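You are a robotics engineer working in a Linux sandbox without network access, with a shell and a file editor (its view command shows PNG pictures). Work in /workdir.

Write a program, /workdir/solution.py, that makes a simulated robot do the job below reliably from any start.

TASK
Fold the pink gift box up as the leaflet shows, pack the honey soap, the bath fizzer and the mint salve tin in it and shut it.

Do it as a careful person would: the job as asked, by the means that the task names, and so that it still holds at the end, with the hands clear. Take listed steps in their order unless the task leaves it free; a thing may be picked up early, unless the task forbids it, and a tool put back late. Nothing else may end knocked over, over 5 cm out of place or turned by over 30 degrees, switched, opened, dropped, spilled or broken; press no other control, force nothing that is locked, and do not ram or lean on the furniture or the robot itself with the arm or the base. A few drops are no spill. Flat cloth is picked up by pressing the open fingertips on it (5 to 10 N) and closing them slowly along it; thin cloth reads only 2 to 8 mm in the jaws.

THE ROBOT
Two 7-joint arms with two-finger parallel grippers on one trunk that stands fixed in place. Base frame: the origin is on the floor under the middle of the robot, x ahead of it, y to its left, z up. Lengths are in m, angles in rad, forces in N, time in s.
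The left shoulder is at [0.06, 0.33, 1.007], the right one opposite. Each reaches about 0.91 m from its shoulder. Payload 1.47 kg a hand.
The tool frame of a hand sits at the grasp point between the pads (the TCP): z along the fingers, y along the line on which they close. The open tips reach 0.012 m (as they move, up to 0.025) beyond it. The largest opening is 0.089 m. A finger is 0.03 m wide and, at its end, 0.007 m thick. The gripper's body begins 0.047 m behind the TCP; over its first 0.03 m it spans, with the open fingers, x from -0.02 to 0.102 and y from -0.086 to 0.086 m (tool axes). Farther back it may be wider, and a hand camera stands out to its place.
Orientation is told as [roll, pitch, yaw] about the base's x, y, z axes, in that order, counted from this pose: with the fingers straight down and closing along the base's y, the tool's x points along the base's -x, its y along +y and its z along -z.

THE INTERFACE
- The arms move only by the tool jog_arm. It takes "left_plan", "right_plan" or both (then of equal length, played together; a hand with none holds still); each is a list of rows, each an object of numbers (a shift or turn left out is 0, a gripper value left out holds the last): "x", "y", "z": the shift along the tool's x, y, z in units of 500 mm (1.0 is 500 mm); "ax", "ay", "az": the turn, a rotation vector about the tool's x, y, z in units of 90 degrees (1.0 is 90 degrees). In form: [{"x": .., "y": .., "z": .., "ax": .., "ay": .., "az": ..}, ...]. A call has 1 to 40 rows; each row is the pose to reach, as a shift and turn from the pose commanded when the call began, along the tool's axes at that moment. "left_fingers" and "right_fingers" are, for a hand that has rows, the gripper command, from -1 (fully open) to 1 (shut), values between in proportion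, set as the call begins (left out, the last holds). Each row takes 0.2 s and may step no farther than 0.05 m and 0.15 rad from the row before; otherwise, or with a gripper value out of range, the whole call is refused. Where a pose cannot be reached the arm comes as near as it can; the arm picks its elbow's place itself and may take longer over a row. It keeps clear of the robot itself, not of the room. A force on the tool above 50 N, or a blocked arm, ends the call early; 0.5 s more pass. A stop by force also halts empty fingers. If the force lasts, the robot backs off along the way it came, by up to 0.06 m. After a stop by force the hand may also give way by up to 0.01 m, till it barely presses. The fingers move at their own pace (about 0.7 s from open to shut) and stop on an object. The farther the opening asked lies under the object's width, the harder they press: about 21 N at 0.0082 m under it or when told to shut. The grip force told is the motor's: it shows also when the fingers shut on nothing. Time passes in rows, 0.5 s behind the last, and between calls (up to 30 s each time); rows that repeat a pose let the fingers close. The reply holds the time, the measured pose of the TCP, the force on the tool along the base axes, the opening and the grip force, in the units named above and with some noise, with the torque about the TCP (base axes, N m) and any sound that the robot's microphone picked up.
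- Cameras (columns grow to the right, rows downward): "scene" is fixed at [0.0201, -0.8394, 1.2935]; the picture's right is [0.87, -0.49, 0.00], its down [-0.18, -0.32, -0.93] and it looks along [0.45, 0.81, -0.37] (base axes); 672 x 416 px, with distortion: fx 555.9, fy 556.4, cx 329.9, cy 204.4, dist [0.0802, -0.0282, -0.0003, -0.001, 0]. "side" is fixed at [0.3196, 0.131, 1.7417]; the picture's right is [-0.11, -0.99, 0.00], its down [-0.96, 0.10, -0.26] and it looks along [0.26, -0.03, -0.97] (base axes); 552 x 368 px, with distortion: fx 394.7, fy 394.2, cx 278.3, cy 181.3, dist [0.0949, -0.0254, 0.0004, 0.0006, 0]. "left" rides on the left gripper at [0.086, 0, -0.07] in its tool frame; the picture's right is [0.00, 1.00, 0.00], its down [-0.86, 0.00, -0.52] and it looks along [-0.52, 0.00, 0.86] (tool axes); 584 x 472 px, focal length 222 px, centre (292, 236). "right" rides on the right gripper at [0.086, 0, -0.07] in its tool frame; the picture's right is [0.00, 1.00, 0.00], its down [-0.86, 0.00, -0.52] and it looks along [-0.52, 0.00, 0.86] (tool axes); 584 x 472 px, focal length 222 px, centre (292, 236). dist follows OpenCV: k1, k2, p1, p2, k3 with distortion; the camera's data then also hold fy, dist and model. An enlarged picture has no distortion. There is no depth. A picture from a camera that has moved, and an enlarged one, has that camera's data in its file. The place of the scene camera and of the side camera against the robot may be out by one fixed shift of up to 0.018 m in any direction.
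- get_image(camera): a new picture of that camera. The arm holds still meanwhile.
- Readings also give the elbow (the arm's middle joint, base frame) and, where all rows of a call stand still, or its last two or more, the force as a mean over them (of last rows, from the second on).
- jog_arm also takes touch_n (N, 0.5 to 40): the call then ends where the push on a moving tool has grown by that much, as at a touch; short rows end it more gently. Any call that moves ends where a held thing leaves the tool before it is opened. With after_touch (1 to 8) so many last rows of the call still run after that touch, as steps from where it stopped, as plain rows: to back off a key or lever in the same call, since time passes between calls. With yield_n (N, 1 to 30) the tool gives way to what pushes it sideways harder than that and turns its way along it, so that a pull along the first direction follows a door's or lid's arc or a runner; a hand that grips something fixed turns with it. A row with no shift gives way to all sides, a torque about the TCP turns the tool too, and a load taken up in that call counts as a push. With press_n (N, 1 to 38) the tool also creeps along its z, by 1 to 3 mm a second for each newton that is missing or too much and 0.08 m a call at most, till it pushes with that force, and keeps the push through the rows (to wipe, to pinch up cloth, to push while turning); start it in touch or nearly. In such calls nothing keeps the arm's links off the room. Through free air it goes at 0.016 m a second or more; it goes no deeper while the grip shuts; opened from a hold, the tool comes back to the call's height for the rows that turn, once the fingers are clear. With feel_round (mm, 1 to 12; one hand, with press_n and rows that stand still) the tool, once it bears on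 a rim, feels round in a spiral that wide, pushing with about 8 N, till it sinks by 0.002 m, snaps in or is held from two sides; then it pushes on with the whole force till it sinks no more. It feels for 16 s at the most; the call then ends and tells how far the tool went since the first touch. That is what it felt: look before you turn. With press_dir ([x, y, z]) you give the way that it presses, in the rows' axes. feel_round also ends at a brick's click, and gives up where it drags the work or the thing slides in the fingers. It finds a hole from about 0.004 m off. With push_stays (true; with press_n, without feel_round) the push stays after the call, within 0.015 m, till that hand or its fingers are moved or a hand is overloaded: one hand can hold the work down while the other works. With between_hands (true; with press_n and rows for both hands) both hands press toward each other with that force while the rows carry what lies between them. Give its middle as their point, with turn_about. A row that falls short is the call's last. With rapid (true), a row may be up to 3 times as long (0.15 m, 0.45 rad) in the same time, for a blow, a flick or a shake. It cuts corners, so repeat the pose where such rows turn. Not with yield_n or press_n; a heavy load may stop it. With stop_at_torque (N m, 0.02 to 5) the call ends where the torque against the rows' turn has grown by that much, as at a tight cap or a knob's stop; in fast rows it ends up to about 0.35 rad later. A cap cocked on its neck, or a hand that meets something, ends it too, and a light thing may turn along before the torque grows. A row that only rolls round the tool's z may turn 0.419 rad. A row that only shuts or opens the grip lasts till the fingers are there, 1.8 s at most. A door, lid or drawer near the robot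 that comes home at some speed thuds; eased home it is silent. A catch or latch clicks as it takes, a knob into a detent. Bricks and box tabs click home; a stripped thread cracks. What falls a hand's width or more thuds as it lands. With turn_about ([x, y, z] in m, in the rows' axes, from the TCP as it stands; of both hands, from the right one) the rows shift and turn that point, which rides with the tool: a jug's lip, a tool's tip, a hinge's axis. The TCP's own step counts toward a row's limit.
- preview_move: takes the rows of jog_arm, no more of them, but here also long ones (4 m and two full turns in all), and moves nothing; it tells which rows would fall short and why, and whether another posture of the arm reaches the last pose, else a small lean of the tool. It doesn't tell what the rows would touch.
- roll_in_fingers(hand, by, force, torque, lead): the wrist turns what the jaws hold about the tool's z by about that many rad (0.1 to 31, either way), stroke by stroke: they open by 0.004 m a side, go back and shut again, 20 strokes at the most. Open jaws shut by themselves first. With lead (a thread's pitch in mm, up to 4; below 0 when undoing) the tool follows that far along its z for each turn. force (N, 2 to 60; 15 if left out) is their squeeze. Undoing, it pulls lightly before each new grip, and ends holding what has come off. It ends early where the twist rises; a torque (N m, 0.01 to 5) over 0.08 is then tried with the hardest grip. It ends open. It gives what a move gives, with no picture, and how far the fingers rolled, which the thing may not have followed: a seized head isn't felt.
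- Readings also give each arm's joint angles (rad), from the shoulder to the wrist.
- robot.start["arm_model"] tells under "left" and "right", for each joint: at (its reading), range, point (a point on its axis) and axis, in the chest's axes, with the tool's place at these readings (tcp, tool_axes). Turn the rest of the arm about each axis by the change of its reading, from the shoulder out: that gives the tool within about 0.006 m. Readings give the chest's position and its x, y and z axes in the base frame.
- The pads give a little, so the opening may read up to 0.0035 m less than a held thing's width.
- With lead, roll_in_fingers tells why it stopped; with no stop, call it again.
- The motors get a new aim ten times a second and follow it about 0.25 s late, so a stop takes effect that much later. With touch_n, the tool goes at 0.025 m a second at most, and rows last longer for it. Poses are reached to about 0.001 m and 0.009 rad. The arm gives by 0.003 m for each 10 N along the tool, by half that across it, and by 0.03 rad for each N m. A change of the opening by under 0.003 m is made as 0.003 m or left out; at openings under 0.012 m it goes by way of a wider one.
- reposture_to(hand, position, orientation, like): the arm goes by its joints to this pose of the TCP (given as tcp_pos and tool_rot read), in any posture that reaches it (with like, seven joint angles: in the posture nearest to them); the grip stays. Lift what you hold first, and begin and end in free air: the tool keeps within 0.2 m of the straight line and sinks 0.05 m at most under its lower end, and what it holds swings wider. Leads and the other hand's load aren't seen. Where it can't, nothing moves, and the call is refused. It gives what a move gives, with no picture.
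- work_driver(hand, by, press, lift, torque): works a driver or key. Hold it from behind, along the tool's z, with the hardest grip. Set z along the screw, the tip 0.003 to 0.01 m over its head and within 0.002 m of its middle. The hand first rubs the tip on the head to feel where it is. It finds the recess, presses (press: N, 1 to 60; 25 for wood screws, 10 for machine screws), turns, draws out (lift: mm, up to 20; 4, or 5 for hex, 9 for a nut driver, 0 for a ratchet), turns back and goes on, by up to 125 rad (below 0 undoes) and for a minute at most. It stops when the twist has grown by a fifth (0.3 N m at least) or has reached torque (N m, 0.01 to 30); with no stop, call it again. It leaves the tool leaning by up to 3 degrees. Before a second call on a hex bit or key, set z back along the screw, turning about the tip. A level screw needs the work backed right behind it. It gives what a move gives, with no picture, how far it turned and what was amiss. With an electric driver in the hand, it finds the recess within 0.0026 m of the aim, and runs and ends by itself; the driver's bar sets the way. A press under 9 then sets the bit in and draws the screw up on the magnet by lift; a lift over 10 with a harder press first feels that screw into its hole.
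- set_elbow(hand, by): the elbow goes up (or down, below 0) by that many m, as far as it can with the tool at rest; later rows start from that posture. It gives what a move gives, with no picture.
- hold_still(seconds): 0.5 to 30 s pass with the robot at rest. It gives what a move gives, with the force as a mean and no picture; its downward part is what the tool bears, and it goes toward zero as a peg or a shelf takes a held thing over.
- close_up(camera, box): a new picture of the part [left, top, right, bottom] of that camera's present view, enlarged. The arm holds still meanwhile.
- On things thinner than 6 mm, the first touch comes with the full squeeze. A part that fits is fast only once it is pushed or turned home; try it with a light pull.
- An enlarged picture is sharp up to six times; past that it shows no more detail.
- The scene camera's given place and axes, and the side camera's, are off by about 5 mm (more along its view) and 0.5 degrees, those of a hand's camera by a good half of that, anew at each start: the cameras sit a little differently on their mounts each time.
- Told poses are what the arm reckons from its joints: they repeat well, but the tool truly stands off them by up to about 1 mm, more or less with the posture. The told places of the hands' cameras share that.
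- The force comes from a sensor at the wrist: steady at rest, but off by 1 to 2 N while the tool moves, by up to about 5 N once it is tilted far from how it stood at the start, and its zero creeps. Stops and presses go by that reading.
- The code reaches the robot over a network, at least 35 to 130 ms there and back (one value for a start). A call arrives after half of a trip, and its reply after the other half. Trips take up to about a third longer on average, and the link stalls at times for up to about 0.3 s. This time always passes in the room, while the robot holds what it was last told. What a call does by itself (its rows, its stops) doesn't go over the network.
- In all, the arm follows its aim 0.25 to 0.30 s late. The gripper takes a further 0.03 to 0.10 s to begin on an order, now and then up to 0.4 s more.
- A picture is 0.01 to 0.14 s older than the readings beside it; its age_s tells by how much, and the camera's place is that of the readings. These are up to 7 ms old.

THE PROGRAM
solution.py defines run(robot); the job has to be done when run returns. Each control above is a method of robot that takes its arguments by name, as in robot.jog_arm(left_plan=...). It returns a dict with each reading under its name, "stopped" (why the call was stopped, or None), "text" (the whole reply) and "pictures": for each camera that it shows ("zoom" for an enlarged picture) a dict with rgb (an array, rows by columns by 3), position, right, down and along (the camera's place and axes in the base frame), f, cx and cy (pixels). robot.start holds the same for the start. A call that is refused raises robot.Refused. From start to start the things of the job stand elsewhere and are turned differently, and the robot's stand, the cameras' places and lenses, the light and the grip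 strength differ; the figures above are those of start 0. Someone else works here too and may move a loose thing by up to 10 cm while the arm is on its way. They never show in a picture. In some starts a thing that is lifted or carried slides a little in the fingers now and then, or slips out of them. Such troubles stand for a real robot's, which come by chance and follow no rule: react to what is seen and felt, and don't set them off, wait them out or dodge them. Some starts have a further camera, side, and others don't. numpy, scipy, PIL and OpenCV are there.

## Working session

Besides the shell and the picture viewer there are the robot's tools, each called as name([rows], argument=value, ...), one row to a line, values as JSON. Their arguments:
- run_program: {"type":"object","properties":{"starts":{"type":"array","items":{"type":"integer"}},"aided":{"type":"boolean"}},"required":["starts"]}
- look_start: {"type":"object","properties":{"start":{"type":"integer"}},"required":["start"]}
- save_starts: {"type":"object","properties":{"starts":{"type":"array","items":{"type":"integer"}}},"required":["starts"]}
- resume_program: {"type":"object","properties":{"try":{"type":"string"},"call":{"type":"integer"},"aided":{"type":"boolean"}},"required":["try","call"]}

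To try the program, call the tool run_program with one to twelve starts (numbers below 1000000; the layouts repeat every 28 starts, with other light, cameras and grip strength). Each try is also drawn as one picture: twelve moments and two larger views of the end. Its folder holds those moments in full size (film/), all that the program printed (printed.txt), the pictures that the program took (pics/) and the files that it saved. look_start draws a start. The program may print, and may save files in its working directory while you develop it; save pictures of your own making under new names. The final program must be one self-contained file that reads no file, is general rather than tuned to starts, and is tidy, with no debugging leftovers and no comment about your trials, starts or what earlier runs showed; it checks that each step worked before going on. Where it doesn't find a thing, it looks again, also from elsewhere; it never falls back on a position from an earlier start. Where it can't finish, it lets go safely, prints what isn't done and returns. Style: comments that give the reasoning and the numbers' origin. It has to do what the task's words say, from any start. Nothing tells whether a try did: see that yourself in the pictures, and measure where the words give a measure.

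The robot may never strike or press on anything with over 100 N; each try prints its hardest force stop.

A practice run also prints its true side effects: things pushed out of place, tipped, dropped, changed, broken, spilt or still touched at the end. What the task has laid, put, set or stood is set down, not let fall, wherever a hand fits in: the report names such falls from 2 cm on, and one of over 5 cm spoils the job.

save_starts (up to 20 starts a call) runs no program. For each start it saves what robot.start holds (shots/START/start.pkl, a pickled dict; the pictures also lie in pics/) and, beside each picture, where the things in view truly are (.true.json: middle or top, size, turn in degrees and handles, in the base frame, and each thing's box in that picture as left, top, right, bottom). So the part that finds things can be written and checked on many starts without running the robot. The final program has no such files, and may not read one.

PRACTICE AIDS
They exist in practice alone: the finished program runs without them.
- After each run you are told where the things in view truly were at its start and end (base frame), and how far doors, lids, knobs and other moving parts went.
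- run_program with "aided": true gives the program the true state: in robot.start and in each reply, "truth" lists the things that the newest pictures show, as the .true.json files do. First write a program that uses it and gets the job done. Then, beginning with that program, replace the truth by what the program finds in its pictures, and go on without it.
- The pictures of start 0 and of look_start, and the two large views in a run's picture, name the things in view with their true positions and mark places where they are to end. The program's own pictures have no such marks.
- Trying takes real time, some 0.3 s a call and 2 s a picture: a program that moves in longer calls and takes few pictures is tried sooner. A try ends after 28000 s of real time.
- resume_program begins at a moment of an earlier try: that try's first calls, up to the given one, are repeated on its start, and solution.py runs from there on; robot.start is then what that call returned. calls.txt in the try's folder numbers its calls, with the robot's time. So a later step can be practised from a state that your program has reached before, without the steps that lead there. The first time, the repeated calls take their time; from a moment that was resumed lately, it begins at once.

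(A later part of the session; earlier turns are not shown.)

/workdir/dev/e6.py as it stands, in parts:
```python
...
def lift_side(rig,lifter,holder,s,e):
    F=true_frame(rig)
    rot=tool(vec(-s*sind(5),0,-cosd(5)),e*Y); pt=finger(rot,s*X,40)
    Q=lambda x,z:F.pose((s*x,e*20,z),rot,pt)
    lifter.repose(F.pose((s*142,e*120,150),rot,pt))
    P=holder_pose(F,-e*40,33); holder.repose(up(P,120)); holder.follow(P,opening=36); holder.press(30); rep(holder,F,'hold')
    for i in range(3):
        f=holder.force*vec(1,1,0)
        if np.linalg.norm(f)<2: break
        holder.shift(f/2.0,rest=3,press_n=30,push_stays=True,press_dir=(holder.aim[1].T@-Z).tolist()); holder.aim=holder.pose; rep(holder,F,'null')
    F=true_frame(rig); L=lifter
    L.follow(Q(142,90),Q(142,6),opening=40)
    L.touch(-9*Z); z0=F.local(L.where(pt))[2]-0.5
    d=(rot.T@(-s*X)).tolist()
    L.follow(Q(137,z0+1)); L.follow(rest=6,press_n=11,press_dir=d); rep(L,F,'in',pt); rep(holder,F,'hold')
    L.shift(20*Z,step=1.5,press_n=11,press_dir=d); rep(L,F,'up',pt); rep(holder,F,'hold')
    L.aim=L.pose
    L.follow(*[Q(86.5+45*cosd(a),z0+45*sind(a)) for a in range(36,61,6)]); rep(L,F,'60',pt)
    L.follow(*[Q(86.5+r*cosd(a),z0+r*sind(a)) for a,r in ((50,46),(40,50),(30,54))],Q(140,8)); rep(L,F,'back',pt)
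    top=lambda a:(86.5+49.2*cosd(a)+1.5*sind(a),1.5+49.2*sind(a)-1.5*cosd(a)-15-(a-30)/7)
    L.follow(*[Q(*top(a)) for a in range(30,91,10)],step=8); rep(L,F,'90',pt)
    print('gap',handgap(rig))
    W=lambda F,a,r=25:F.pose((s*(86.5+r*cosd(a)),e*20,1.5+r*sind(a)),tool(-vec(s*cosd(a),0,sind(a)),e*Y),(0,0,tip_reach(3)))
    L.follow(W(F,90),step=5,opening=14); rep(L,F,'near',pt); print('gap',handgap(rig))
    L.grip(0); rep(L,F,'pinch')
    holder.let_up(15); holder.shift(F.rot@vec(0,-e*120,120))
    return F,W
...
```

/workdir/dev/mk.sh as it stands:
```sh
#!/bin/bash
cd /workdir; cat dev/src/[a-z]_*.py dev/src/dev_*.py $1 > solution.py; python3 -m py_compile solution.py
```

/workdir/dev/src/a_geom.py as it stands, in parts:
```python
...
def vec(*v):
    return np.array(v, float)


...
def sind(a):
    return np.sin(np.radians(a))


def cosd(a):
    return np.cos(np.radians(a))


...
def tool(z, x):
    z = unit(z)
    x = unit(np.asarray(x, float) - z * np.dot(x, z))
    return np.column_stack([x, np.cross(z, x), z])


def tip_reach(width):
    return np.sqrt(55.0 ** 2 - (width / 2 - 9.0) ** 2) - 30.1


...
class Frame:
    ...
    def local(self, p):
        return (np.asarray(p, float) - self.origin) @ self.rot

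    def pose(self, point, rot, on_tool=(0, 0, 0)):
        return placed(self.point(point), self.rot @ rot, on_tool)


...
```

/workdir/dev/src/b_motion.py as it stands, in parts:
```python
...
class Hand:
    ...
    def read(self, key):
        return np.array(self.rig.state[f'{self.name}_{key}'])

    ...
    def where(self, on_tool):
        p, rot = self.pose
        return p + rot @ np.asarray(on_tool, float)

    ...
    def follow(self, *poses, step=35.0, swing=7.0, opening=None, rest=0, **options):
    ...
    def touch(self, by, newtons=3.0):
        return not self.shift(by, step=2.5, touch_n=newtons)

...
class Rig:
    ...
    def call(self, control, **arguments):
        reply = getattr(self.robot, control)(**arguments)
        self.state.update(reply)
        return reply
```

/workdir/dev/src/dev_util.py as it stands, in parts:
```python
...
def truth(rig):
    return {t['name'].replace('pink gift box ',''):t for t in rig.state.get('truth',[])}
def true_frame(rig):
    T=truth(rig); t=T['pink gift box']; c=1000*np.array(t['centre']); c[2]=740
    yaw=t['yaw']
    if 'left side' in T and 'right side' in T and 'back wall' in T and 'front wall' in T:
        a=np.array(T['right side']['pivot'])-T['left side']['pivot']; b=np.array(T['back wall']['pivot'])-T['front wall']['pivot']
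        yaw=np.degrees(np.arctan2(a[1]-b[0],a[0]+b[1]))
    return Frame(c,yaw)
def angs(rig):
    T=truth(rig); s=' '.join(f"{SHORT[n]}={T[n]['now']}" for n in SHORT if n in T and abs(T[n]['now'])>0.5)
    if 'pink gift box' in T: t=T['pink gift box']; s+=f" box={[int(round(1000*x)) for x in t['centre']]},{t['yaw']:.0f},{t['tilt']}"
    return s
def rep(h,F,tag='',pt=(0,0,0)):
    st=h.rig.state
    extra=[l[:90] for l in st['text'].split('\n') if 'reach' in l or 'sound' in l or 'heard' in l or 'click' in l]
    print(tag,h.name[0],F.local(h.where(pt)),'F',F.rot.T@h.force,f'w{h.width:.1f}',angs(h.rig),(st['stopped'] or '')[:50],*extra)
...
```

run_program(starts=[24], aided=true)

```text
start 24: the program ran to its end; ended at 50 s after 27 calls; force stops 0; side effects: none; picture: runs/016_start24/film.png
truly, at the start (base frame, m): pink gift box middle [0.675, 0.1, 0.741], turned 20.0 degrees; honey soap middle [0.575, -0.22, 0.75], turned 106.0 degrees; pink gift box inside top [0.674, 0.102, 0.743], turned 20.0 degrees; bath fizzer middle [0.752, -0.244, 0.75], turned -11.0 degrees; mint salve tin middle [0.539, -0.1, 0.749], turned 161.0 degrees; pink gift box left back ear middle [0.535, 0.162, 0.741], turned to 0.0 degrees (shut 90.0, open 0.0); pink gift box left lid wing middle [0.509, 0.264, 0.741], turned to 0.0 degrees (shut 90.0, open 0.0); pink gift box left side middle [0.57, 0.063, 0.741], turned to 0.0 degrees (shut 90.0, open 0.0); pink gift box back wall middle [0.639, 0.2, 0.741], turned to -0.0 degrees (shut 90.0, open 0.0); pink gift box lid middle [0.605, 0.295, 0.741], turned to 0.0 degrees (shut 90.0, open 0.0); pink gift box left front ear middle [0.606, -0.038, 0.741], turned to -0.0 degrees (shut 90.0, open 0.0); pink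 gift box lid flap middle [0.572, 0.386, 0.741], turned to 0.0 degrees (shut 90.0, open 0.0); pink gift box front wall middle [0.71, 0.0, 0.741], turned to -0.0 degrees (shut 90.0, open 0.0); pink gift box right back ear middle [0.744, 0.237, 0.741], turned to 0.0 degrees (shut 90.0, open 0.0); pink gift box right lid wing middle [0.699, 0.332, 0.741], turned to 0.0 degrees (shut 90.0, open 0.0); pink gift box wall top middle [0.72, -0.026, 0.741], turned to -0.0 degrees (shut 90.0, open 0.0)
truly, at the end (base frame, m): pink gift box middle [0.633, 0.111, 0.742], turned 18.0 degrees; honey soap middle [0.575, -0.22, 0.75], turned 106.0 degrees; pink gift box inside top [0.633, 0.113, 0.743], turned 18.0 degrees; bath fizzer middle [0.752, -0.244, 0.75], turned -11.0 degrees; mint salve tin middle [0.539, -0.1, 0.749], turned 161.0 degrees; pink gift box left side middle [0.528, 0.077, 0.742], turned to 0.0 degrees (shut 90.0, open 0.0); pink gift box front wall middle [0.667, 0.011, 0.742], turned to 0.0 degrees (shut 90.0, open 0.0); pink gift box wall top middle [0.675, -0.016, 0.742], turned to -0.0 degrees (shut 90.0, open 0.0); pink gift box inner wall middle [0.684, -0.042, 0.742], turned to -0.0 degrees (shut 90.0, open 0.0); pink gift box left back ear middle [0.495, 0.177, 0.742], turned to 0.0 degrees (shut 90.0, open 0.0); pink gift box back wall middle [0.6, 0.212, 0.742], turned to -0.0 degrees (shut 90.0, open 0.0); pink gift box left front ear middle [0.562, -0.025, 0.742], turned to 0.0 degrees (shut 90.0, open 0.0); pink gift box right front ear middle [0.772, 0.044, 0.742], turned to 0.0 degrees (shut 90.0, open 0.0); pink gift box right side middle [0.739, 0.146, 0.742], turned to 0.0 degrees (shut 90.0, open 0.0); pink gift box left lid wing middle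 [0.471, 0.279, 0.742], turned to 0.0 degrees (shut 90.0, open 0.0); pink gift box lid middle [0.568, 0.308, 0.741], turned to 0.0 degrees (shut 90.0, open 0.0)
truly, parts that move: pink gift box left back ear turns from 90 (shut) to 0 (open) degrees: 0 at the start, 0 to 0 on the way, 0 at the end; pink gift box left lid wing turns from 90 (shut) to 0 (open) degrees: 0 at the start, 0 to 0 on the way, 0 at the end; pink gift box left side turns from 90 (shut) to 0 (open) degrees: 0 at the start, 0 to 0 on the way, 0 at the end; pink gift box back wall turns from 90 (shut) to 0 (open) degrees: -0 at the start, -0 to -0 on the way, -0 at the end; pink gift box lid turns from 90 (shut) to 0 (open) degrees: 0 at the start, 0 to 0 on the way, 0 at the end; pink gift box left front ear turns from 90 (shut) to 0 (open) degrees: -0 at the start, -0 to -0 on the way, 0 at the end; pink gift box lid flap turns from 90 (shut) to 0 (open) degrees: 0 at the start, 0 to 0 on the way, 0 at the end; pink gift box front wall turns from 90 (shut) to 0 (open) degrees: -0 at the start, -0 to -0 on the way, 0 at the end
dragged l [-4.5  7.4 27.5] F [0.2 0.6 0.4] w88.9  box=[635, 117, 742],19,0 
hold r [  3.5 -52.8  30.6] F [-11.5  -3.4  30. ] w38.5  box=[636, 118, 741],19,0 
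null r [  1.5 -52.9  30.5] F [-1.6  1.3 28.4] w37.4  box=[636, 118, 741],19,0 
null r [  1.6 -52.8  30.5] F [-3.9 -0.5 30.1] w38.1  box=[636, 118, 741],19,0 
null r [  0.7 -52.7  30.3] F [-0.8  0.8 29.3] w38.5  box=[636, 118, 741],19,0 
in l [-121.4   19.     3.4] F [-2.9  0.8  4.9] w40.9  box=[636, 118, 741],19,0 
hold r [ -0.8 -53.3  30.3] F [-1.1  0.8 29.1] w38.5  box=[636, 118, 741],19,0 
up l [-64.1  19.7  20.7] F [0. 0. 0.] w40.3  box=[636, 118, 741],19,0 
hold r [ -0.8 -53.3  30.3] F [-1.5  0.8 29.6] w38.5  box=[636, 118, 741],19,0 
60 l [-109.6   19.5   40. ] F [-0.2 -0.   0. ] w40.3  box=[636, 118, 741],19,0 
back l [-140.    20.1    8.8] F [0.  0.1 0.1] w40.3  box=[636, 118, 741],19,0 
90 l [-88.5  19.8  27.6] F [-0.2  0.2 -0.1] w40.3  box=[636, 118, 741],19,0 
gap 35
near l [-106.7   19.9   27.2] F [-0.   0.2  0.2] w14.3  box=[636, 118, 741],19,0 
gap 38
pinch l [-86.2  19.7  51.3] F [-0.1  0.1  0.1] w0.0  box=[636, 118, 741],19,0
```

```bash
cd /workdir; cat runs/016*/calls.txt | sed -n 8,18p | cut -c1-100; cat > dev/e7.py <<'E'
def finger(rot, toward, width):
    return vec(0, np.sign(rot[:,1]@toward)*width/2, tip_reach(width))
def run(robot):
    rig=Rig(robot); L,R=rig.left,rig.right
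    s,e=-1,1
    print(angs(rig))
    for tilt,w,dz,N in ((5,40,-.5,7),(5,40,-.5,10),(5,40,-.5,13),(5,40,-1.5,10),(3.5,60,-.5,7),(3.5,60,-.5,10),(3.5,60,-.5,14),(8,40,-.5,10),(12,40,-.5,10),(5,40,-.5,17),(5,40,-.5,4.5)):
        F=true_frame(rig)
        rot=tool(vec(-s*sind(tilt),0,-cosd(tilt)),e*Y); pt=finger(rot,s*X,w)
        Q=lambda x,z:F.pose((s*x,e*20,z),rot,pt)
        L.follow(Q(141,20),Q(141,5),opening=w); L.follow(rest=3); f0=L.force
        L.touch(-9*Z); z0=F.local(L.where(pt))[2]+dz
        x=135.7-N/2.2; out=f'{tilt} {w} {dz} {N}: z0 {z0:.1f}'
        L.follow(Q(141,z0))
        for i in range(4):
            L.follow(Q(x,z0),step=2,rest=3); f=F.rot.T@(L.force-f0)
            if s*f[0]>N-.7: break
            x-=(N-s*f[0])/1.5
        a=lambda:truth(rig).get('left side',{}).get('now')
        out+=f' x {x:.1f} at {F.local(L.where(pt))[::2]} F {f[::2]} a {a()}'
        r=x-86.5
        for th in (6,11,16):
            L.follow(Q(86.5+r*cosd(th),z0+r*sind(th)),step=2.5,rest=2); f=F.rot.T@(L.force-f0)
            out+=f' | z {F.local(L.where(pt))[2]:.1f} F {f[::2]} a {a()}'
        print(out)
        L.follow(Q(143,14))
    print(angs(rig))
E
dev/mk.sh dev/e7.py
```

```text
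8 16.6 s jog_arm
9 19.6 s reposture_to
10 21.9 s reposture_to
11 23.2 s jog_arm
12 25.4 s jog_arm
13 26.8 s jog_arm
14 28.2 s jog_arm
15 29.6 s jog_arm
16 31.6 s jog_arm
17 33.1 s jog_arm
18 33.9 s jog_arm
```

resume_program(try="016_start24", call=16, aided=true)

```text
start 24: the program ran to its end; ended at 192 s after 117 calls; force stops 0; side effects: gift box is still touched; picture: runs/017_start24/film.png
truly, at the start (base frame, m): pink gift box middle [0.675, 0.1, 0.741], turned 20.0 degrees; honey soap middle [0.575, -0.22, 0.75], turned 106.0 degrees; pink gift box inside top [0.674, 0.102, 0.743], turned 20.0 degrees; bath fizzer middle [0.752, -0.244, 0.75], turned -11.0 degrees; mint salve tin middle [0.539, -0.1, 0.749], turned 161.0 degrees; pink gift box left back ear middle [0.535, 0.162, 0.741], turned to 0.0 degrees (shut 90.0, open 0.0); pink gift box left lid wing middle [0.509, 0.264, 0.741], turned to 0.0 degrees (shut 90.0, open 0.0); pink gift box left side middle [0.57, 0.063, 0.741], turned to 0.0 degrees (shut 90.0, open 0.0); pink gift box back wall middle [0.639, 0.2, 0.741], turned to -0.0 degrees (shut 90.0, open 0.0); pink gift box lid middle [0.605, 0.295, 0.741], turned to 0.0 degrees (shut 90.0, open 0.0); pink gift box left front ear middle [0.606, -0.038, 0.741], turned to -0.0 degrees (shut 90.0, open 0.0); pink gift box lid flap middle [0.572, 0.386, 0.741], turned to 0.0 degrees (shut 90.0, open 0.0); pink gift box front wall middle [0.71, 0.0, 0.741], turned to -0.0 degrees (shut 90.0, open 0.0); pink gift box right back ear middle [0.744, 0.237, 0.741], turned to 0.0 degrees (shut 90.0, open 0.0); pink gift box right lid wing middle [0.699, 0.332, 0.741], turned to 0.0 degrees (shut 90.0, open 0.0);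 pink gift box wall top middle [0.72, -0.026, 0.741], turned to -0.0 degrees (shut 90.0, open 0.0)
truly, at the end (base frame, m): pink gift box middle [0.646, 0.119, 0.741], turned 16.0 degrees; honey soap middle [0.575, -0.22, 0.75], turned 106.0 degrees; pink gift box inside top [0.645, 0.12, 0.743], turned 16.0 degrees; bath fizzer middle [0.752, -0.244, 0.75], turned -11.0 degrees; mint salve tin middle [0.539, -0.1, 0.749], turned 161.0 degrees; pink gift box left side middle [0.539, 0.089, 0.742], turned to 0.1 degrees (shut 90.0, open 0.0); pink gift box front wall middle [0.675, 0.017, 0.742], turned to 0.1 degrees (shut 90.0, open 0.0); pink gift box wall top middle [0.682, -0.01, 0.742], turned to -0.0 degrees (shut 90.0, open 0.0); pink gift box left back ear middle [0.51, 0.19, 0.742], turned to 0.0 degrees (shut 90.0, open 0.0); pink gift box inner wall middle [0.69, -0.037, 0.742], turned to -0.0 degrees (shut 90.0, open 0.0); pink gift box left front ear middle [0.568, -0.015, 0.742], turned to 0.0 degrees (shut 90.0, open 0.0); pink gift box right side middle [0.753, 0.149, 0.742], turned to 0.0 degrees (shut 90.0, open 0.0); pink gift box right front ear middle [0.782, 0.046, 0.742], turned to 0.0 degrees (shut 90.0, open 0.0); pink gift box back wall middle [0.617, 0.221, 0.741], turned to 0.0 degrees (shut 90.0, open 0.0); pink gift box left lid wing middle [0.491, 0.294, 0.742], turned to 0.0 degrees (shut 90.0, open 0.0); pink gift box right back ear middle [0.724, 0.251, 0.742], turned to 0.0 degrees (shut 90.0, open 0.0)
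truly, parts that move: pink gift box left back ear turns from 90 (shut) to 0 (open) degrees: 0 at the start, 0 to 0 on the way, 0 at the end; pink gift box left lid wing turns from 90 (shut) to 0 (open) degrees: 0 at the start, 0 to 0 on the way, 0 at the end; pink gift box left side turns from 90 (shut) to 0 (open) degrees: 0 at the start, 0 to 10.4 on the way, 0.1 at the end; pink gift box back wall turns from 90 (shut) to 0 (open) degrees: -0 at the start, -0 to -0 on the way, 0 at the end; pink gift box lid turns from 90 (shut) to 0 (open) degrees: 0 at the start, 0 to 0 on the way, 0 at the end; pink gift box left front ear turns from 90 (shut) to 0 (open) degrees: -0 at the start, -0 to -0 on the way, 0 at the end; pink gift box lid flap turns from 90 (shut) to 0 (open) degrees: 0 at the start, 0 to 0 on the way, 0 at the end; pink gift box front wall turns from 90 (shut) to 0 (open) degrees: -0 at the start, -0 to 0.1 on the way, 0.1 at the end
 box=[636, 118, 741],19,0
5 40 -0.5 7: z0 0.3 x 130.4 at [-134.3    0.6] F [-6.7  4.6] a -0.0 | z 2.4 F [-6.4 -0.8] a 2.2 | z 5.6 F [-6.1 -1.4] a 5.9 | z 9.4 F [-5.9 -2.5] a 10.4
5 40 -0.5 10: z0 0.5 x 127.8 at [-133.5    0.5] F [-9.5  6.6] a -0.0 | z 0.7 F [-8.9  0. ] a 0.3 | z 4.1 F [-8.9 -0.7] a 4.2 | z 7.2 F [-8.6 -1.1] a 7.8
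5 40 -0.5 13: z0 0.6 x 125.0 at [-133.3    0.6] F [-13.6   7.6] a -0.0 | z 1.1 F [-9.9  0. ] a 0.3 | z 3.2 F [-10.   -0.7] a 3.3 | z 6.7 F [-9.8 -0.9] a 7.3
5 40 -1.5 10: z0 -0.6 x 128.1 at [-133.7    0.5] F [-9.9  7.8] a -0.0 | z 1.1 F [-8.1 -0.2] a 0.6 | z 4.4 F [-7.6 -0.9] a 4.5 | z 7.0 F [-8.8 -1.3] a 7.4
3.5 60 -0.5 7: z0 0.2 x 128.9 at [-133.8    0.3] F [-6.6  4.6] a -0.0 | z 1.0 F [-6.1 -0.3] a 0.9 | z 5.1 F [-5.9 -1.3] a 5.5 | z 7.3 F [-6.7 -1.6] a 8.3
3.5 60 -0.5 10: z0 0.1 x 127.9 at [-134.2   -0.1] F [-9.7  4.8] a -0.0 | z 1.1 F [-9.2 -0.4] a 1.2 | z 4.0 F [-9.1 -0.6] a 4.6 | z 7.8 F [-9.5 -1.2] a 8.9
3.5 60 -0.5 14: z0 0.2 x 126.3 at [-133.8    0.2] F [-13.9   6.5] a -0.0 | z 0.5 F [-11.2   0.9] a 0.0 | z 1.8 F [-2.1 -0.8] a 1.4 | z 8.9 F [-10.9  -1.3] a 9.9
8 40 -0.5 10: z0 0.6 x 129.0 at [-134.1    0.9] F [-9.8  5.9] a -0.0 | z 2.7 F [-8.2 -0.4] a 1.9 | z 5.4 F [-7.9 -1. ] a 5.4 | z 8.6 F [-8.5 -1.6] a 8.8
12 40 -0.5 10: z0 0.7 x 128.5 at [-133.8    1.3] F [-9.8  6.7] a -0.0 | z 2.7 F [-8.4 -0.4] a 1.3 | z 5.7 F [-7.9 -1.1] a 5.1 | z 8.7 F [-7.8 -1.5] a 8.7
5 40 -0.5 17: z0 0.4 x 123.2 at [-132.8    0.3] F [-16.6   6.9] a 0.1 | z 0.8 F [-13.   -0.3] a 0.3 | z 3.3 F [-12.6  -0.2] a 3.2 | z 6.4 F [-12.3  -0.8] a 6.9
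5 40 -0.5 4.5: z0 0.3 x 132.4 at [-134.9    0.5] F [-4.8  3.6] a -0.0 | z 3.7 F [-3.7 -0.5] a 3.2 | z 7.3 F [-3.2 -1.3] a 7.0 | z 13.1 F [0.  0.2] a 0.1
 box=[646, 119, 741],16,0
```

```bash
cd /workdir
python3 - <<'E'
s=open('dev/e6.py').read()
a=s.index("    d=(rot.T@(-s*X))"); b=s.index("    L.follow(*[Q(86.5+r*cosd(a),z0+r*sind(a)) for a,r in")
s=s[:a]+"""    N=10.5; x=135.7-N/1.8
    for i in range(4):
        L.follow(Q(x,z0),step=3,rest=3); f=F.rot.T@L.force; rep(L,F,'in',pt)
        if s*f[0]>N-.7: break
        x-=(N-s*f[0])/1.5
    r=x-86.5
    L.follow(*[Q(86.5+r*cosd(a),z0+r*sind(a)) for a in range(6,67,6)],rest=2); rep(L,F,'60',pt)
"""+s[b:]
open('dev/e6.py','w').write(s)
E
dev/mk.sh dev/e6.py
```

```text
(no output)
```

run_program(starts=[24], aided=true)

```text
start 24: the program ran to its end; ended at 54 s after 27 calls; force stops 0; side effects: none; picture: runs/018_start24/film.png
truly, at the start (base frame, m): pink gift box middle [0.675, 0.1, 0.741], turned 20.0 degrees; honey soap middle [0.575, -0.22, 0.75], turned 106.0 degrees; pink gift box inside top [0.674, 0.102, 0.743], turned 20.0 degrees; bath fizzer middle [0.752, -0.244, 0.75], turned -11.0 degrees; mint salve tin middle [0.539, -0.1, 0.749], turned 161.0 degrees; pink gift box left back ear middle [0.535, 0.162, 0.741], turned to 0.0 degrees (shut 90.0, open 0.0); pink gift box left lid wing middle [0.509, 0.264, 0.741], turned to 0.0 degrees (shut 90.0, open 0.0); pink gift box left side middle [0.57, 0.063, 0.741], turned to 0.0 degrees (shut 90.0, open 0.0); pink gift box back wall middle [0.639, 0.2, 0.741], turned to -0.0 degrees (shut 90.0, open 0.0); pink gift box lid middle [0.605, 0.295, 0.741], turned to 0.0 degrees (shut 90.0, open 0.0); pink gift box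 left front ear middle [0.606, -0.038, 0.741], turned to -0.0 degrees (shut 90.0, open 0.0); pink gift box lid flap middle [0.572, 0.386, 0.741], turned to 0.0 degrees (shut 90.0, open 0.0); pink gift box front wall middle [0.71, 0.0, 0.741], turned to -0.0 degrees (shut 90.0, open 0.0); pink gift box right back ear middle [0.744, 0.237, 0.741], turned to 0.0 degrees (shut 90.0, open 0.0); pink gift box right lid wing middle [0.699, 0.332, 0.741], turned to 0.0 degrees (shut 90.0, open 0.0); pink gift box wall top middle [0.72, -0.026, 0.741], turned to -0.0 degrees (shut 90.0, open 0.0)
truly, at the end (base frame, m): pink gift box middle [0.637, 0.118, 0.742], turned 18.0 degrees; honey soap middle [0.575, -0.22, 0.75], turned 106.0 degrees; pink gift box inside top [0.636, 0.119, 0.743], turned 18.0 degrees; bath fizzer middle [0.752, -0.244, 0.75], turned -11.0 degrees; mint salve tin middle [0.539, -0.1, 0.749], turned 161.0 degrees; pink gift box left side middle [0.531, 0.084, 0.742], turned to 0.0 degrees (shut 90.0, open 0.0); pink gift box left back ear middle [0.499, 0.184, 0.742], turned to 0.0 degrees (shut 90.0, open 0.0); pink gift box back wall middle [0.604, 0.219, 0.742], turned to -0.0 degrees (shut 90.0, open 0.0); pink gift box left front ear middle [0.564, -0.019, 0.742], turned to 0.0 degrees (shut 90.0, open 0.0); pink gift box inner wall middle [0.686, -0.036, 0.742], turned to -0.0 degrees (shut 90.0, open 0.0); pink gift box wall top middle [0.678, -0.01, 0.742], turned to -0.0 degrees (shut 90.0, open 0.0); pink gift box front wall middle [0.669, 0.017, 0.742], turned to 0.1 degrees (shut 90.0, open 0.0); pink gift box right front ear middle [0.775, 0.049, 0.742], turned to 0.0 degrees (shut 90.0, open 0.0); pink gift box left lid wing middle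 [0.476, 0.287, 0.742], turned to 0.0 degrees (shut 90.0, open 0.0); pink gift box right side middle [0.743, 0.152, 0.742], turned to 0.0 degrees (shut 90.0, open 0.0); pink gift box lid middle [0.573, 0.315, 0.741], turned to 0.0 degrees (shut 90.0, open 0.0)
truly, parts that move: pink gift box left back ear turns from 90 (shut) to 0 (open) degrees: 0 at the start, 0 to 0 on the way, 0 at the end; pink gift box left lid wing turns from 90 (shut) to 0 (open) degrees: 0 at the start, 0 to 0 on the way, 0 at the end; pink gift box left side turns from 90 (shut) to 0 (open) degrees: 0 at the start, 0 to 0 on the way, 0 at the end; pink gift box back wall turns from 90 (shut) to 0 (open) degrees: -0 at the start, -0 to -0 on the way, -0 at the end; pink gift box lid turns from 90 (shut) to 0 (open) degrees: 0 at the start, 0 to 0 on the way, 0 at the end; pink gift box left front ear turns from 90 (shut) to 0 (open) degrees: -0 at the start, -0 to -0 on the way, 0 at the end; pink gift box lid flap turns from 90 (shut) to 0 (open) degrees: 0 at the start, 0 to 0 on the way, 0 at the end; pink gift box front wall turns from 90 (shut) to 0 (open) degrees: -0 at the start, -0 to 0.1 on the way, 0.1 at the end
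dragged l [-3.7  6.5 27.2] F [0.  0.3 0.3] w88.9  box=[635, 118, 742],19,0 
hold r [  3.8 -53.3  30.6] F [-11.5  -3.1  30. ] w38.5  box=[637, 119, 741],19,0 
null r [  1.9 -53.1  30.5] F [-2.8  0.1 28.4] w38.1  box=[637, 119, 741],19,0 
null r [  1.1 -53.   30.4] F [-2.2  0.6 29.6] w38.5  box=[637, 119, 741],19,0 
null r [  0.7 -53.   30.3] F [-2.1  0.7 30.9] w38.5  box=[637, 119, 741],19,0 
in l [-134.3   19.6    0.6] F [-7.5  2.4  5. ] w42.0  box=[637, 119, 741],19,0 
in l [-134.    19.7    0.5] F [-9.5  2.2  5.9] w42.3  box=[637, 119, 741],19,0 
in l [-133.9   19.6    0.5] F [-10.7   2.5   5.1] w42.3  box=[637, 119, 741],19,0 
60 l [-102.8   19.7   36.9] F [-0.1 -0.1  0.1] w40.3  box=[640, 119, 741],18,0 
back l [-139.9   19.9    7.3] F [-0.1  0.1  0. ] w40.3  box=[640, 119, 741],18,0 
90 l [-87.5  20.   27.1] F [-0.3  0.2  0.1] w40.3  box=[640, 119, 741],18,0 
gap 36
near l [-105.6   20.4   26.8] F [0.2 0.3 0. ] w14.3  box=[640, 119, 741],18,0 
gap 38
pinch l [-86.8  20.1  51.1] F [-0.2  0.2  0.1] w0.0  box=[640, 119, 741],18,0
```

```bash
cd /workdir; cat runs/018*/calls.txt | sed -n 15,24p | cut -c1-100; cat > dev/e7.py <<'E'
def finger(rot, toward, width):
    return vec(0, np.sign(rot[:,1]@toward)*width/2, tip_reach(width))
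def run(robot):
    rig=Rig(robot); L,R=rig.left,rig.right
    s,e=-1,1
    F=true_frame(rig)
    rot=tool(vec(-s*sind(5),0,-cosd(5)),e*Y); pt=finger(rot,s*X,40)
    p0,R0=L.aim; r=40
    rep(L,F,'start',pt)
    for a in range(4,61,4):
        L.follow((p0+F.rot@vec(s*r*(cosd(a)-1),0,r*sind(a)),R0),rest=1); rep(L,F,str(a),pt)
        if a in (12,20,28):
            rig.call('close_up',camera='left',box=[200,230,384,370])
E
dev/mk.sh dev/e7.py
```

```text
15 29.9 s jog_arm
16 31.9 s jog_arm
17 33.5 s jog_arm
18 35.7 s jog_arm
19 37.1 s jog_arm
20 39.0 s jog_arm
21 42.2 s jog_arm
22 43.7 s jog_arm
23 46.5 s jog_arm
24 47.9 s jog_arm
```

resume_program(try="018_start24", call=20, aided=true)

```text
start 24: the program ran to its end; ended at 54 s after 18 calls; force stops 0; side effects: gift box is still touched; gift box left side is still touched; picture: runs/019_start24/film.png
truly, at the start (base frame, m): pink gift box middle [0.675, 0.1, 0.741], turned 20.0 degrees; honey soap middle [0.575, -0.22, 0.75], turned 106.0 degrees; pink gift box inside top [0.674, 0.102, 0.743], turned 20.0 degrees; bath fizzer middle [0.752, -0.244, 0.75], turned -11.0 degrees; mint salve tin middle [0.539, -0.1, 0.749], turned 161.0 degrees; pink gift box left back ear middle [0.535, 0.162, 0.741], turned to 0.0 degrees (shut 90.0, open 0.0); pink gift box left lid wing middle [0.509, 0.264, 0.741], turned to 0.0 degrees (shut 90.0, open 0.0); pink gift box left side middle [0.57, 0.063, 0.741], turned to 0.0 degrees (shut 90.0, open 0.0); pink gift box back wall middle [0.639, 0.2, 0.741], turned to -0.0 degrees (shut 90.0, open 0.0); pink gift box lid middle [0.605, 0.295, 0.741], turned to 0.0 degrees (shut 90.0, open 0.0); pink gift box left front ear middle [0.606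, -0.038, 0.741], turned to -0.0 degrees (shut 90.0, open 0.0); pink gift box lid flap middle [0.572, 0.386, 0.741], turned to 0.0 degrees (shut 90.0, open 0.0); pink gift box front wall middle [0.71, 0.0, 0.741], turned to -0.0 degrees (shut 90.0, open 0.0); pink gift box right back ear middle [0.744, 0.237, 0.741], turned to 0.0 degrees (shut 90.0, open 0.0); pink gift box right lid wing middle [0.699, 0.332, 0.741], turned to 0.0 degrees (shut 90.0, open 0.0); pink gift box wall top middle [0.72, -0.026, 0.741], turned to -0.0 degrees (shut 90.0, open 0.0)
truly, at the end (base frame, m): pink gift box middle [0.64, 0.119, 0.741], turned 18.0 degrees; honey soap middle [0.575, -0.22, 0.75], turned 106.0 degrees; pink gift box inside top [0.639, 0.121, 0.743], turned 18.0 degrees; bath fizzer middle [0.752, -0.244, 0.75], turned -11.0 degrees; mint salve tin middle [0.539, -0.1, 0.749], turned 161.0 degrees; pink gift box left side middle [0.541, 0.087, 0.759], turned to 44.5 degrees (shut 90.0, open 0.0); pink gift box front wall middle [0.672, 0.018, 0.742], turned to 0.1 degrees (shut 90.0, open 0.0); pink gift box wall top middle [0.681, -0.008, 0.742], turned to -0.0 degrees (shut 90.0, open 0.0); pink gift box left back ear middle [0.508, 0.188, 0.759], turned to 0.0 degrees (shut 90.0, open 0.0); pink gift box inner wall middle [0.689, -0.034, 0.742], turned to -0.0 degrees (shut 90.0, open 0.0); pink gift box left front ear middle [0.574, -0.015, 0.759], turned to 0.0 degrees (shut 90.0, open 0.0); pink gift box right side middle [0.746, 0.153, 0.742], turned to 0.0 degrees (shut 90.0, open 0.0); pink gift box right front ear middle [0.778, 0.051, 0.742], turned to 0.0 degrees (shut 90.0, open 0.0); pink gift box back wall middle [0.607, 0.22, 0.741], turned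 to 0.0 degrees (shut 90.0, open 0.0); pink gift box right back ear middle [0.713, 0.254, 0.742], turned to 0.0 degrees (shut 90.0, open 0.0); pink gift box left lid wing middle [0.479, 0.289, 0.742], turned to 0.0 degrees (shut 90.0, open 0.0)
truly, parts that move: pink gift box left back ear turns from 90 (shut) to 0 (open) degrees: 0 at the start, 0 to 0 on the way, 0 at the end; pink gift box left lid wing turns from 90 (shut) to 0 (open) degrees: 0 at the start, 0 to 0 on the way, 0 at the end; pink gift box left side turns from 90 (shut) to 0 (open) degrees: 0 at the start, 0 to 44.5 on the way, 44.5 at the end; pink gift box back wall turns from 90 (shut) to 0 (open) degrees: -0 at the start, -0 to -0 on the way, 0 at the end; pink gift box lid turns from 90 (shut) to 0 (open) degrees: 0 at the start, 0 to 0 on the way, 0 at the end; pink gift box left front ear turns from 90 (shut) to 0 (open) degrees: -0 at the start, -0 to -0 on the way, 0 at the end; pink gift box lid flap turns from 90 (shut) to 0 (open) degrees: 0 at the start, 0 to 0 on the way, 0 at the end; pink gift box front wall turns from 90 (shut) to 0 (open) degrees: -0 at the start, -0 to 0.1 on the way, 0.1 at the end
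start l [-133.9   19.7    0.6] F [-10.7   2.5   5.1] w42.3  box=[637, 119, 741],19,0 
4 l [-133.7   19.8    0.6] F [-9.9  1.3  1.7] w42.0  box=[637, 119, 741],19,0 
8 l [-133.1   19.9    3. ] F [-9.1  0.8 -0.5] w42.0 LS=2.7 box=[638, 119, 741],18,0 
12 l [-133.1   20.2    5. ] F [-8.9  0.6 -0.9] w42.0 LS=5.1 box=[638, 119, 741],18,0 
16 l [-132.4   20.     7.9] F [-8.7  0.3 -1.3] w42.0 LS=8.7 box=[638, 119, 741],18,0 
20 l [-131.6   20.2   10.5] F [-9.   1.2 -0.9] w42.0 LS=11.7 box=[638, 119, 741],18,0 
24 l [-130.3   20.6   12.5] F [-8.4  0.4 -2. ] w42.0 LS=13.9 box=[639, 119, 741],18,0 
28 l [-129.9   20.4   14.2] F [-8.9  1.7 -2. ] w42.0 LS=16.1 box=[639, 119, 741],18,0 
32 l [-128.6   20.4   18.1] F [-9.   0.6 -1.7] w42.0 LS=20.6 box=[639, 119, 741],18,0 
36 l [-126.7   20.7   20.2] F [-9.2  1.9 -1.3] w42.0 LS=22.9 box=[639, 119, 741],18,0 
40 l [-125.3   20.6   22.7] F [-9.6  1.2 -0.2] w42.0 LS=26.1 box=[639, 119, 741],18,0 
44 l [-124.    20.7   25.3] F [-10.7   2.1   1. ] w42.3 LS=29.4 box=[640, 119, 741],18,0 
48 l [-122.3   20.6   27.3] F [-11.2   2.7   2.1] w42.3 LS=32.5 box=[640, 119, 741],18,0 
52 l [-120.1   20.5   30.6] F [-12.    3.5   3.7] w42.7 LS=37.1 box=[640, 119, 741],18,0 
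56 l [-117.5   20.5   33.2] F [-12.8   5.    5.6] w42.7 LS=41.3 box=[640, 119, 741],18,0 
60 l [-115.7   20.5   35.1] F [-13.    4.5   6.9] w42.7 LS=44.4 box=[640, 119, 741],18,0
```

```bash
cd /workdir
python3 - <<'E'
s=open('dev/e6.py').read()
s=s.replace("L.follow(*[Q(86.5+r*cosd(a),z0+r*sind(a)) for a in range(6,67,6)],rest=2)","L.follow(*[Q(86.5+np.interp(a,(36,66),(r,45))*cosd(a),z0+np.interp(a,(36,66),(r,45))*sind(a)) for a in np.r_[1.5:36:1.5,36:67:3]],rest=2)")
s=s.replace("Q(140,8))","Q(141,5))")
s=s.replace("-15-(a-30)/7)","-13-(a-20)/7)").replace("for a in range(30,91,10)],step=8","for a in range(20,91,5)],step=8")
open('dev/e6.py','w').write(s)
E
dev/mk.sh dev/e6.py
```

```text
(no output)
```

run_program(starts=[24], aided=true)

```text
start 24: the program ran to its end; ended at 217 s after 55 calls; force stops 0; side effects: none; picture: runs/020_start24/film.png
truly, at the start (base frame, m): pink gift box middle [0.675, 0.1, 0.741], turned 20.0 degrees; honey soap middle [0.575, -0.22, 0.75], turned 106.0 degrees; pink gift box inside top [0.674, 0.102, 0.743], turned 20.0 degrees; bath fizzer middle [0.752, -0.244, 0.75], turned -11.0 degrees; mint salve tin middle [0.539, -0.1, 0.749], turned 161.0 degrees; pink gift box left back ear middle [0.535, 0.162, 0.741], turned to 0.0 degrees (shut 90.0, open 0.0); pink gift box left lid wing middle [0.509, 0.264, 0.741], turned to 0.0 degrees (shut 90.0, open 0.0); pink gift box left side middle [0.57, 0.063, 0.741], turned to 0.0 degrees (shut 90.0, open 0.0); pink gift box back wall middle [0.639, 0.2, 0.741], turned to -0.0 degrees (shut 90.0, open 0.0); pink gift box lid middle [0.605, 0.295, 0.741], turned to 0.0 degrees (shut 90.0, open 0.0); pink gift box left front ear middle [0.606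, -0.038, 0.741], turned to -0.0 degrees (shut 90.0, open 0.0); pink gift box lid flap middle [0.572, 0.386, 0.741], turned to 0.0 degrees (shut 90.0, open 0.0); pink gift box front wall middle [0.71, 0.0, 0.741], turned to -0.0 degrees (shut 90.0, open 0.0); pink gift box right back ear middle [0.744, 0.237, 0.741], turned to 0.0 degrees (shut 90.0, open 0.0); pink gift box right lid wing middle [0.699, 0.332, 0.741], turned to 0.0 degrees (shut 90.0, open 0.0); pink gift box wall top middle [0.72, -0.026, 0.741], turned to -0.0 degrees (shut 90.0, open 0.0)
truly, at the end (base frame, m): pink gift box middle [0.569, 0.121, 0.742], turned 0.0 degrees; honey soap middle [0.575, -0.22, 0.75], turned 106.0 degrees; pink gift box inside top [0.569, 0.122, 0.743], turned 0.0 degrees; bath fizzer middle [0.752, -0.244, 0.75], turned -11.0 degrees; mint salve tin middle [0.539, -0.1, 0.749], turned 161.0 degrees; pink gift box right front ear middle [0.68, 0.013, 0.742], turned to 0.1 degrees (shut 90.0, open 0.0); pink gift box left side middle [0.477, 0.121, 0.766], turned to 76.9 degrees (shut 90.0, open 0.0); pink gift box front wall middle [0.569, 0.014, 0.742], turned to 0.0 degrees (shut 90.0, open 0.0); pink gift box wall top middle [0.569, -0.013, 0.742], turned to -0.0 degrees (shut 90.0, open 0.0); pink gift box inner wall middle [0.569, -0.041, 0.742], turned to 0.0 degrees (shut 90.0, open 0.0); pink gift box right side middle [0.681, 0.121, 0.742], turned to 0.2 degrees (shut 90.0, open 0.0); pink gift box left back ear middle [0.477, 0.227, 0.765], turned to 0.0 degrees (shut 90.0, open 0.0); pink gift box left front ear middle [0.477, 0.013, 0.765], turned to 0.0 degrees (shut 90.0, open 0.0); pink gift box back wall middle [0.569, 0.227, 0.741], turned to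 -0.0 degrees (shut 90.0, open 0.0); pink gift box right back ear middle [0.68, 0.226, 0.742], turned to 0.0 degrees (shut 90.0, open 0.0); pink gift box left lid wing middle [0.469, 0.331, 0.742], turned to 0.0 degrees (shut 90.0, open 0.0)
truly, parts that move: pink gift box left back ear turns from 90 (shut) to 0 (open) degrees: 0 at the start, 0 to 0 on the way, 0 at the end; pink gift box left lid wing turns from 90 (shut) to 0 (open) degrees: 0 at the start, 0 to 0 on the way, 0 at the end; pink gift box left side turns from 90 (shut) to 0 (open) degrees: 0 at the start, 0 to 129.7 on the way, 76.9 at the end; pink gift box back wall turns from 90 (shut) to 0 (open) degrees: -0 at the start, -0 to -0 on the way, -0 at the end; pink gift box lid turns from 90 (shut) to 0 (open) degrees: 0 at the start, 0 to 0 on the way, 0 at the end; pink gift box left front ear turns from 90 (shut) to 0 (open) degrees: -0 at the start, -0 to -0 on the way, 0 at the end; pink gift box lid flap turns from 90 (shut) to 0 (open) degrees: 0 at the start, 0 to 0 on the way, 0 at the end; pink gift box front wall turns from 90 (shut) to 0 (open) degrees: -0 at the start, -0 to 0.2 on the way, 0 at the end
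dragged l [-3.7  5.8 27.7] F [0.2 0.5 0.3] w88.9  box=[634, 118, 741],18,0 
hold r [  3.7 -52.6  30.3] F [-10.3  -2.5  30.2] w38.1  box=[635, 119, 741],19,0 
null r [  2.  -53.   30.5] F [-4.6 -0.2 29.9] w37.1  box=[635, 119, 741],19,0 
null r [  1.2 -52.8  30.4] F [-1.2  1.  29.4] w38.1  box=[635, 119, 741],19,0 
in l [-134.3   20.3    0.6] F [-6.4  1.6  4.1] w41.6  box=[635, 119, 741],19,0 
in l [-133.7   20.     0.7] F [-9.8  2.3  5.8] w42.3  box=[635, 119, 741],19,0 
in l [-133.7   20.     0.7] F [-10.    2.1   4.5] w42.3  box=[635, 119, 741],19,0 
60 l [-109.4   20.9   41. ] F [-7.3  2.2  3.8] w41.6 LS=54.7 box=[638, 119, 741],18,0 
back l [-141.5   19.8    5. ] F [0.3 0.1 0.7] w40.3 LS=18.5 box=[638, 119, 741],18,0 
90 l [-90.   19.1  28.9] F [-4.  -0.7  2. ] w41.3 LS=80.6 box=[638, 119, 741],18,0 
gap 36
near l [-107.9   19.8   27.2] F [-2.4 -0.3  0.2] w14.3 LS=77.5 box=[638, 119, 741],18,0 
gap 38
pinch l [-84.5  19.7  51.3] F [ 3.2 -1.9 -0.1] w3.2 LS=88.4 box=[638, 119, 741],18,0 
carried l [-87.2  19.9  51.5] F [0.  0.2 0.5] w2.8 LS=88.9 box=[570, 121, 742],0,0 
130 l [-54.9  20.8  40. ] F [0.2 0.5 1.5] w2.8 LS=129.5 box=[570, 121, 741],0,0 
2 [-30. -60.  10.] [0.  0.8 1.9] LS=129.5 box=[570, 121, 741],0,0
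3 [-40. -40.  20.] [0.1 0.8 1.7] LS=129.5 box=[570, 121, 741],0,0
6 [-30. -30.  10.] [0.2 0.7 1.7] LS=129.5 box=[570, 121, 741],0,0
10 [-30. -30.  10.] [0.2 0.6 1.7] LS=129.5 box=[570, 121, 741],0,0
19 [-20. -30.  10.] [0.2 0.5 1.6] LS=129.5 box=[570, 121, 741],0,0
35 [-40. -30.  20.] [0.3 0.5 1.8] LS=129.5 box=[570, 121, 741],0,0
65 [-30. -50.  20.] [0.1 0.1 1.9] LS=129.5 box=[570, 121, 741],0,0
96 [-10. -20.  10.] [0.3 0.1 1.8] LS=129.5 box=[570, 121, 741],0,0
126 [-10. -10.  10.] [0.3 0.  1.7] LS=129.5 box=[570, 121, 741],0,0
free l [-92.2  19.6  50.6] F [0.2 0.3 0.1] w50.0 LS=76.9 box=[570, 121, 742],0,0 
[-40.  20.  10.]
130 l [-55.6  20.4  40.1] F [-0.2 -0.1  0.3] w2.8 LS=129.3 box=[569, 121, 742],0,0 
[-30. -70.   0.]
free l [-92.1  19.9  50.7] F [0.1 0.2 0.3] w50.4 LS=76.9 box=[569, 122, 742],0,0 
[-30.  10.   0.]
130 l [-55.5  20.4  40. ] F [-0.6  1.1  2.8] w2.8 LS=129.5 box=[569, 121, 741],0,0 
[-60.  30.  30.]
free l [-91.7  20.2  50.8] F [0.1 0.1 0.2] w50.0 LS=76.9 box=[569, 122, 742],0,0 
[-10.   0.  10.]
130 l [-55.8  20.   39.8] F [0.4 0.1 2. ] w2.8 LS=129.7 box=[569, 121, 741],0,0 
[-20. -30.  10.]
free l [-91.4  20.2  50.4] F [0.1 0.1 0.2] w49.7 LS=76.9 box=[569, 121, 742],0,0 
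[-10.  10.  10.]
```

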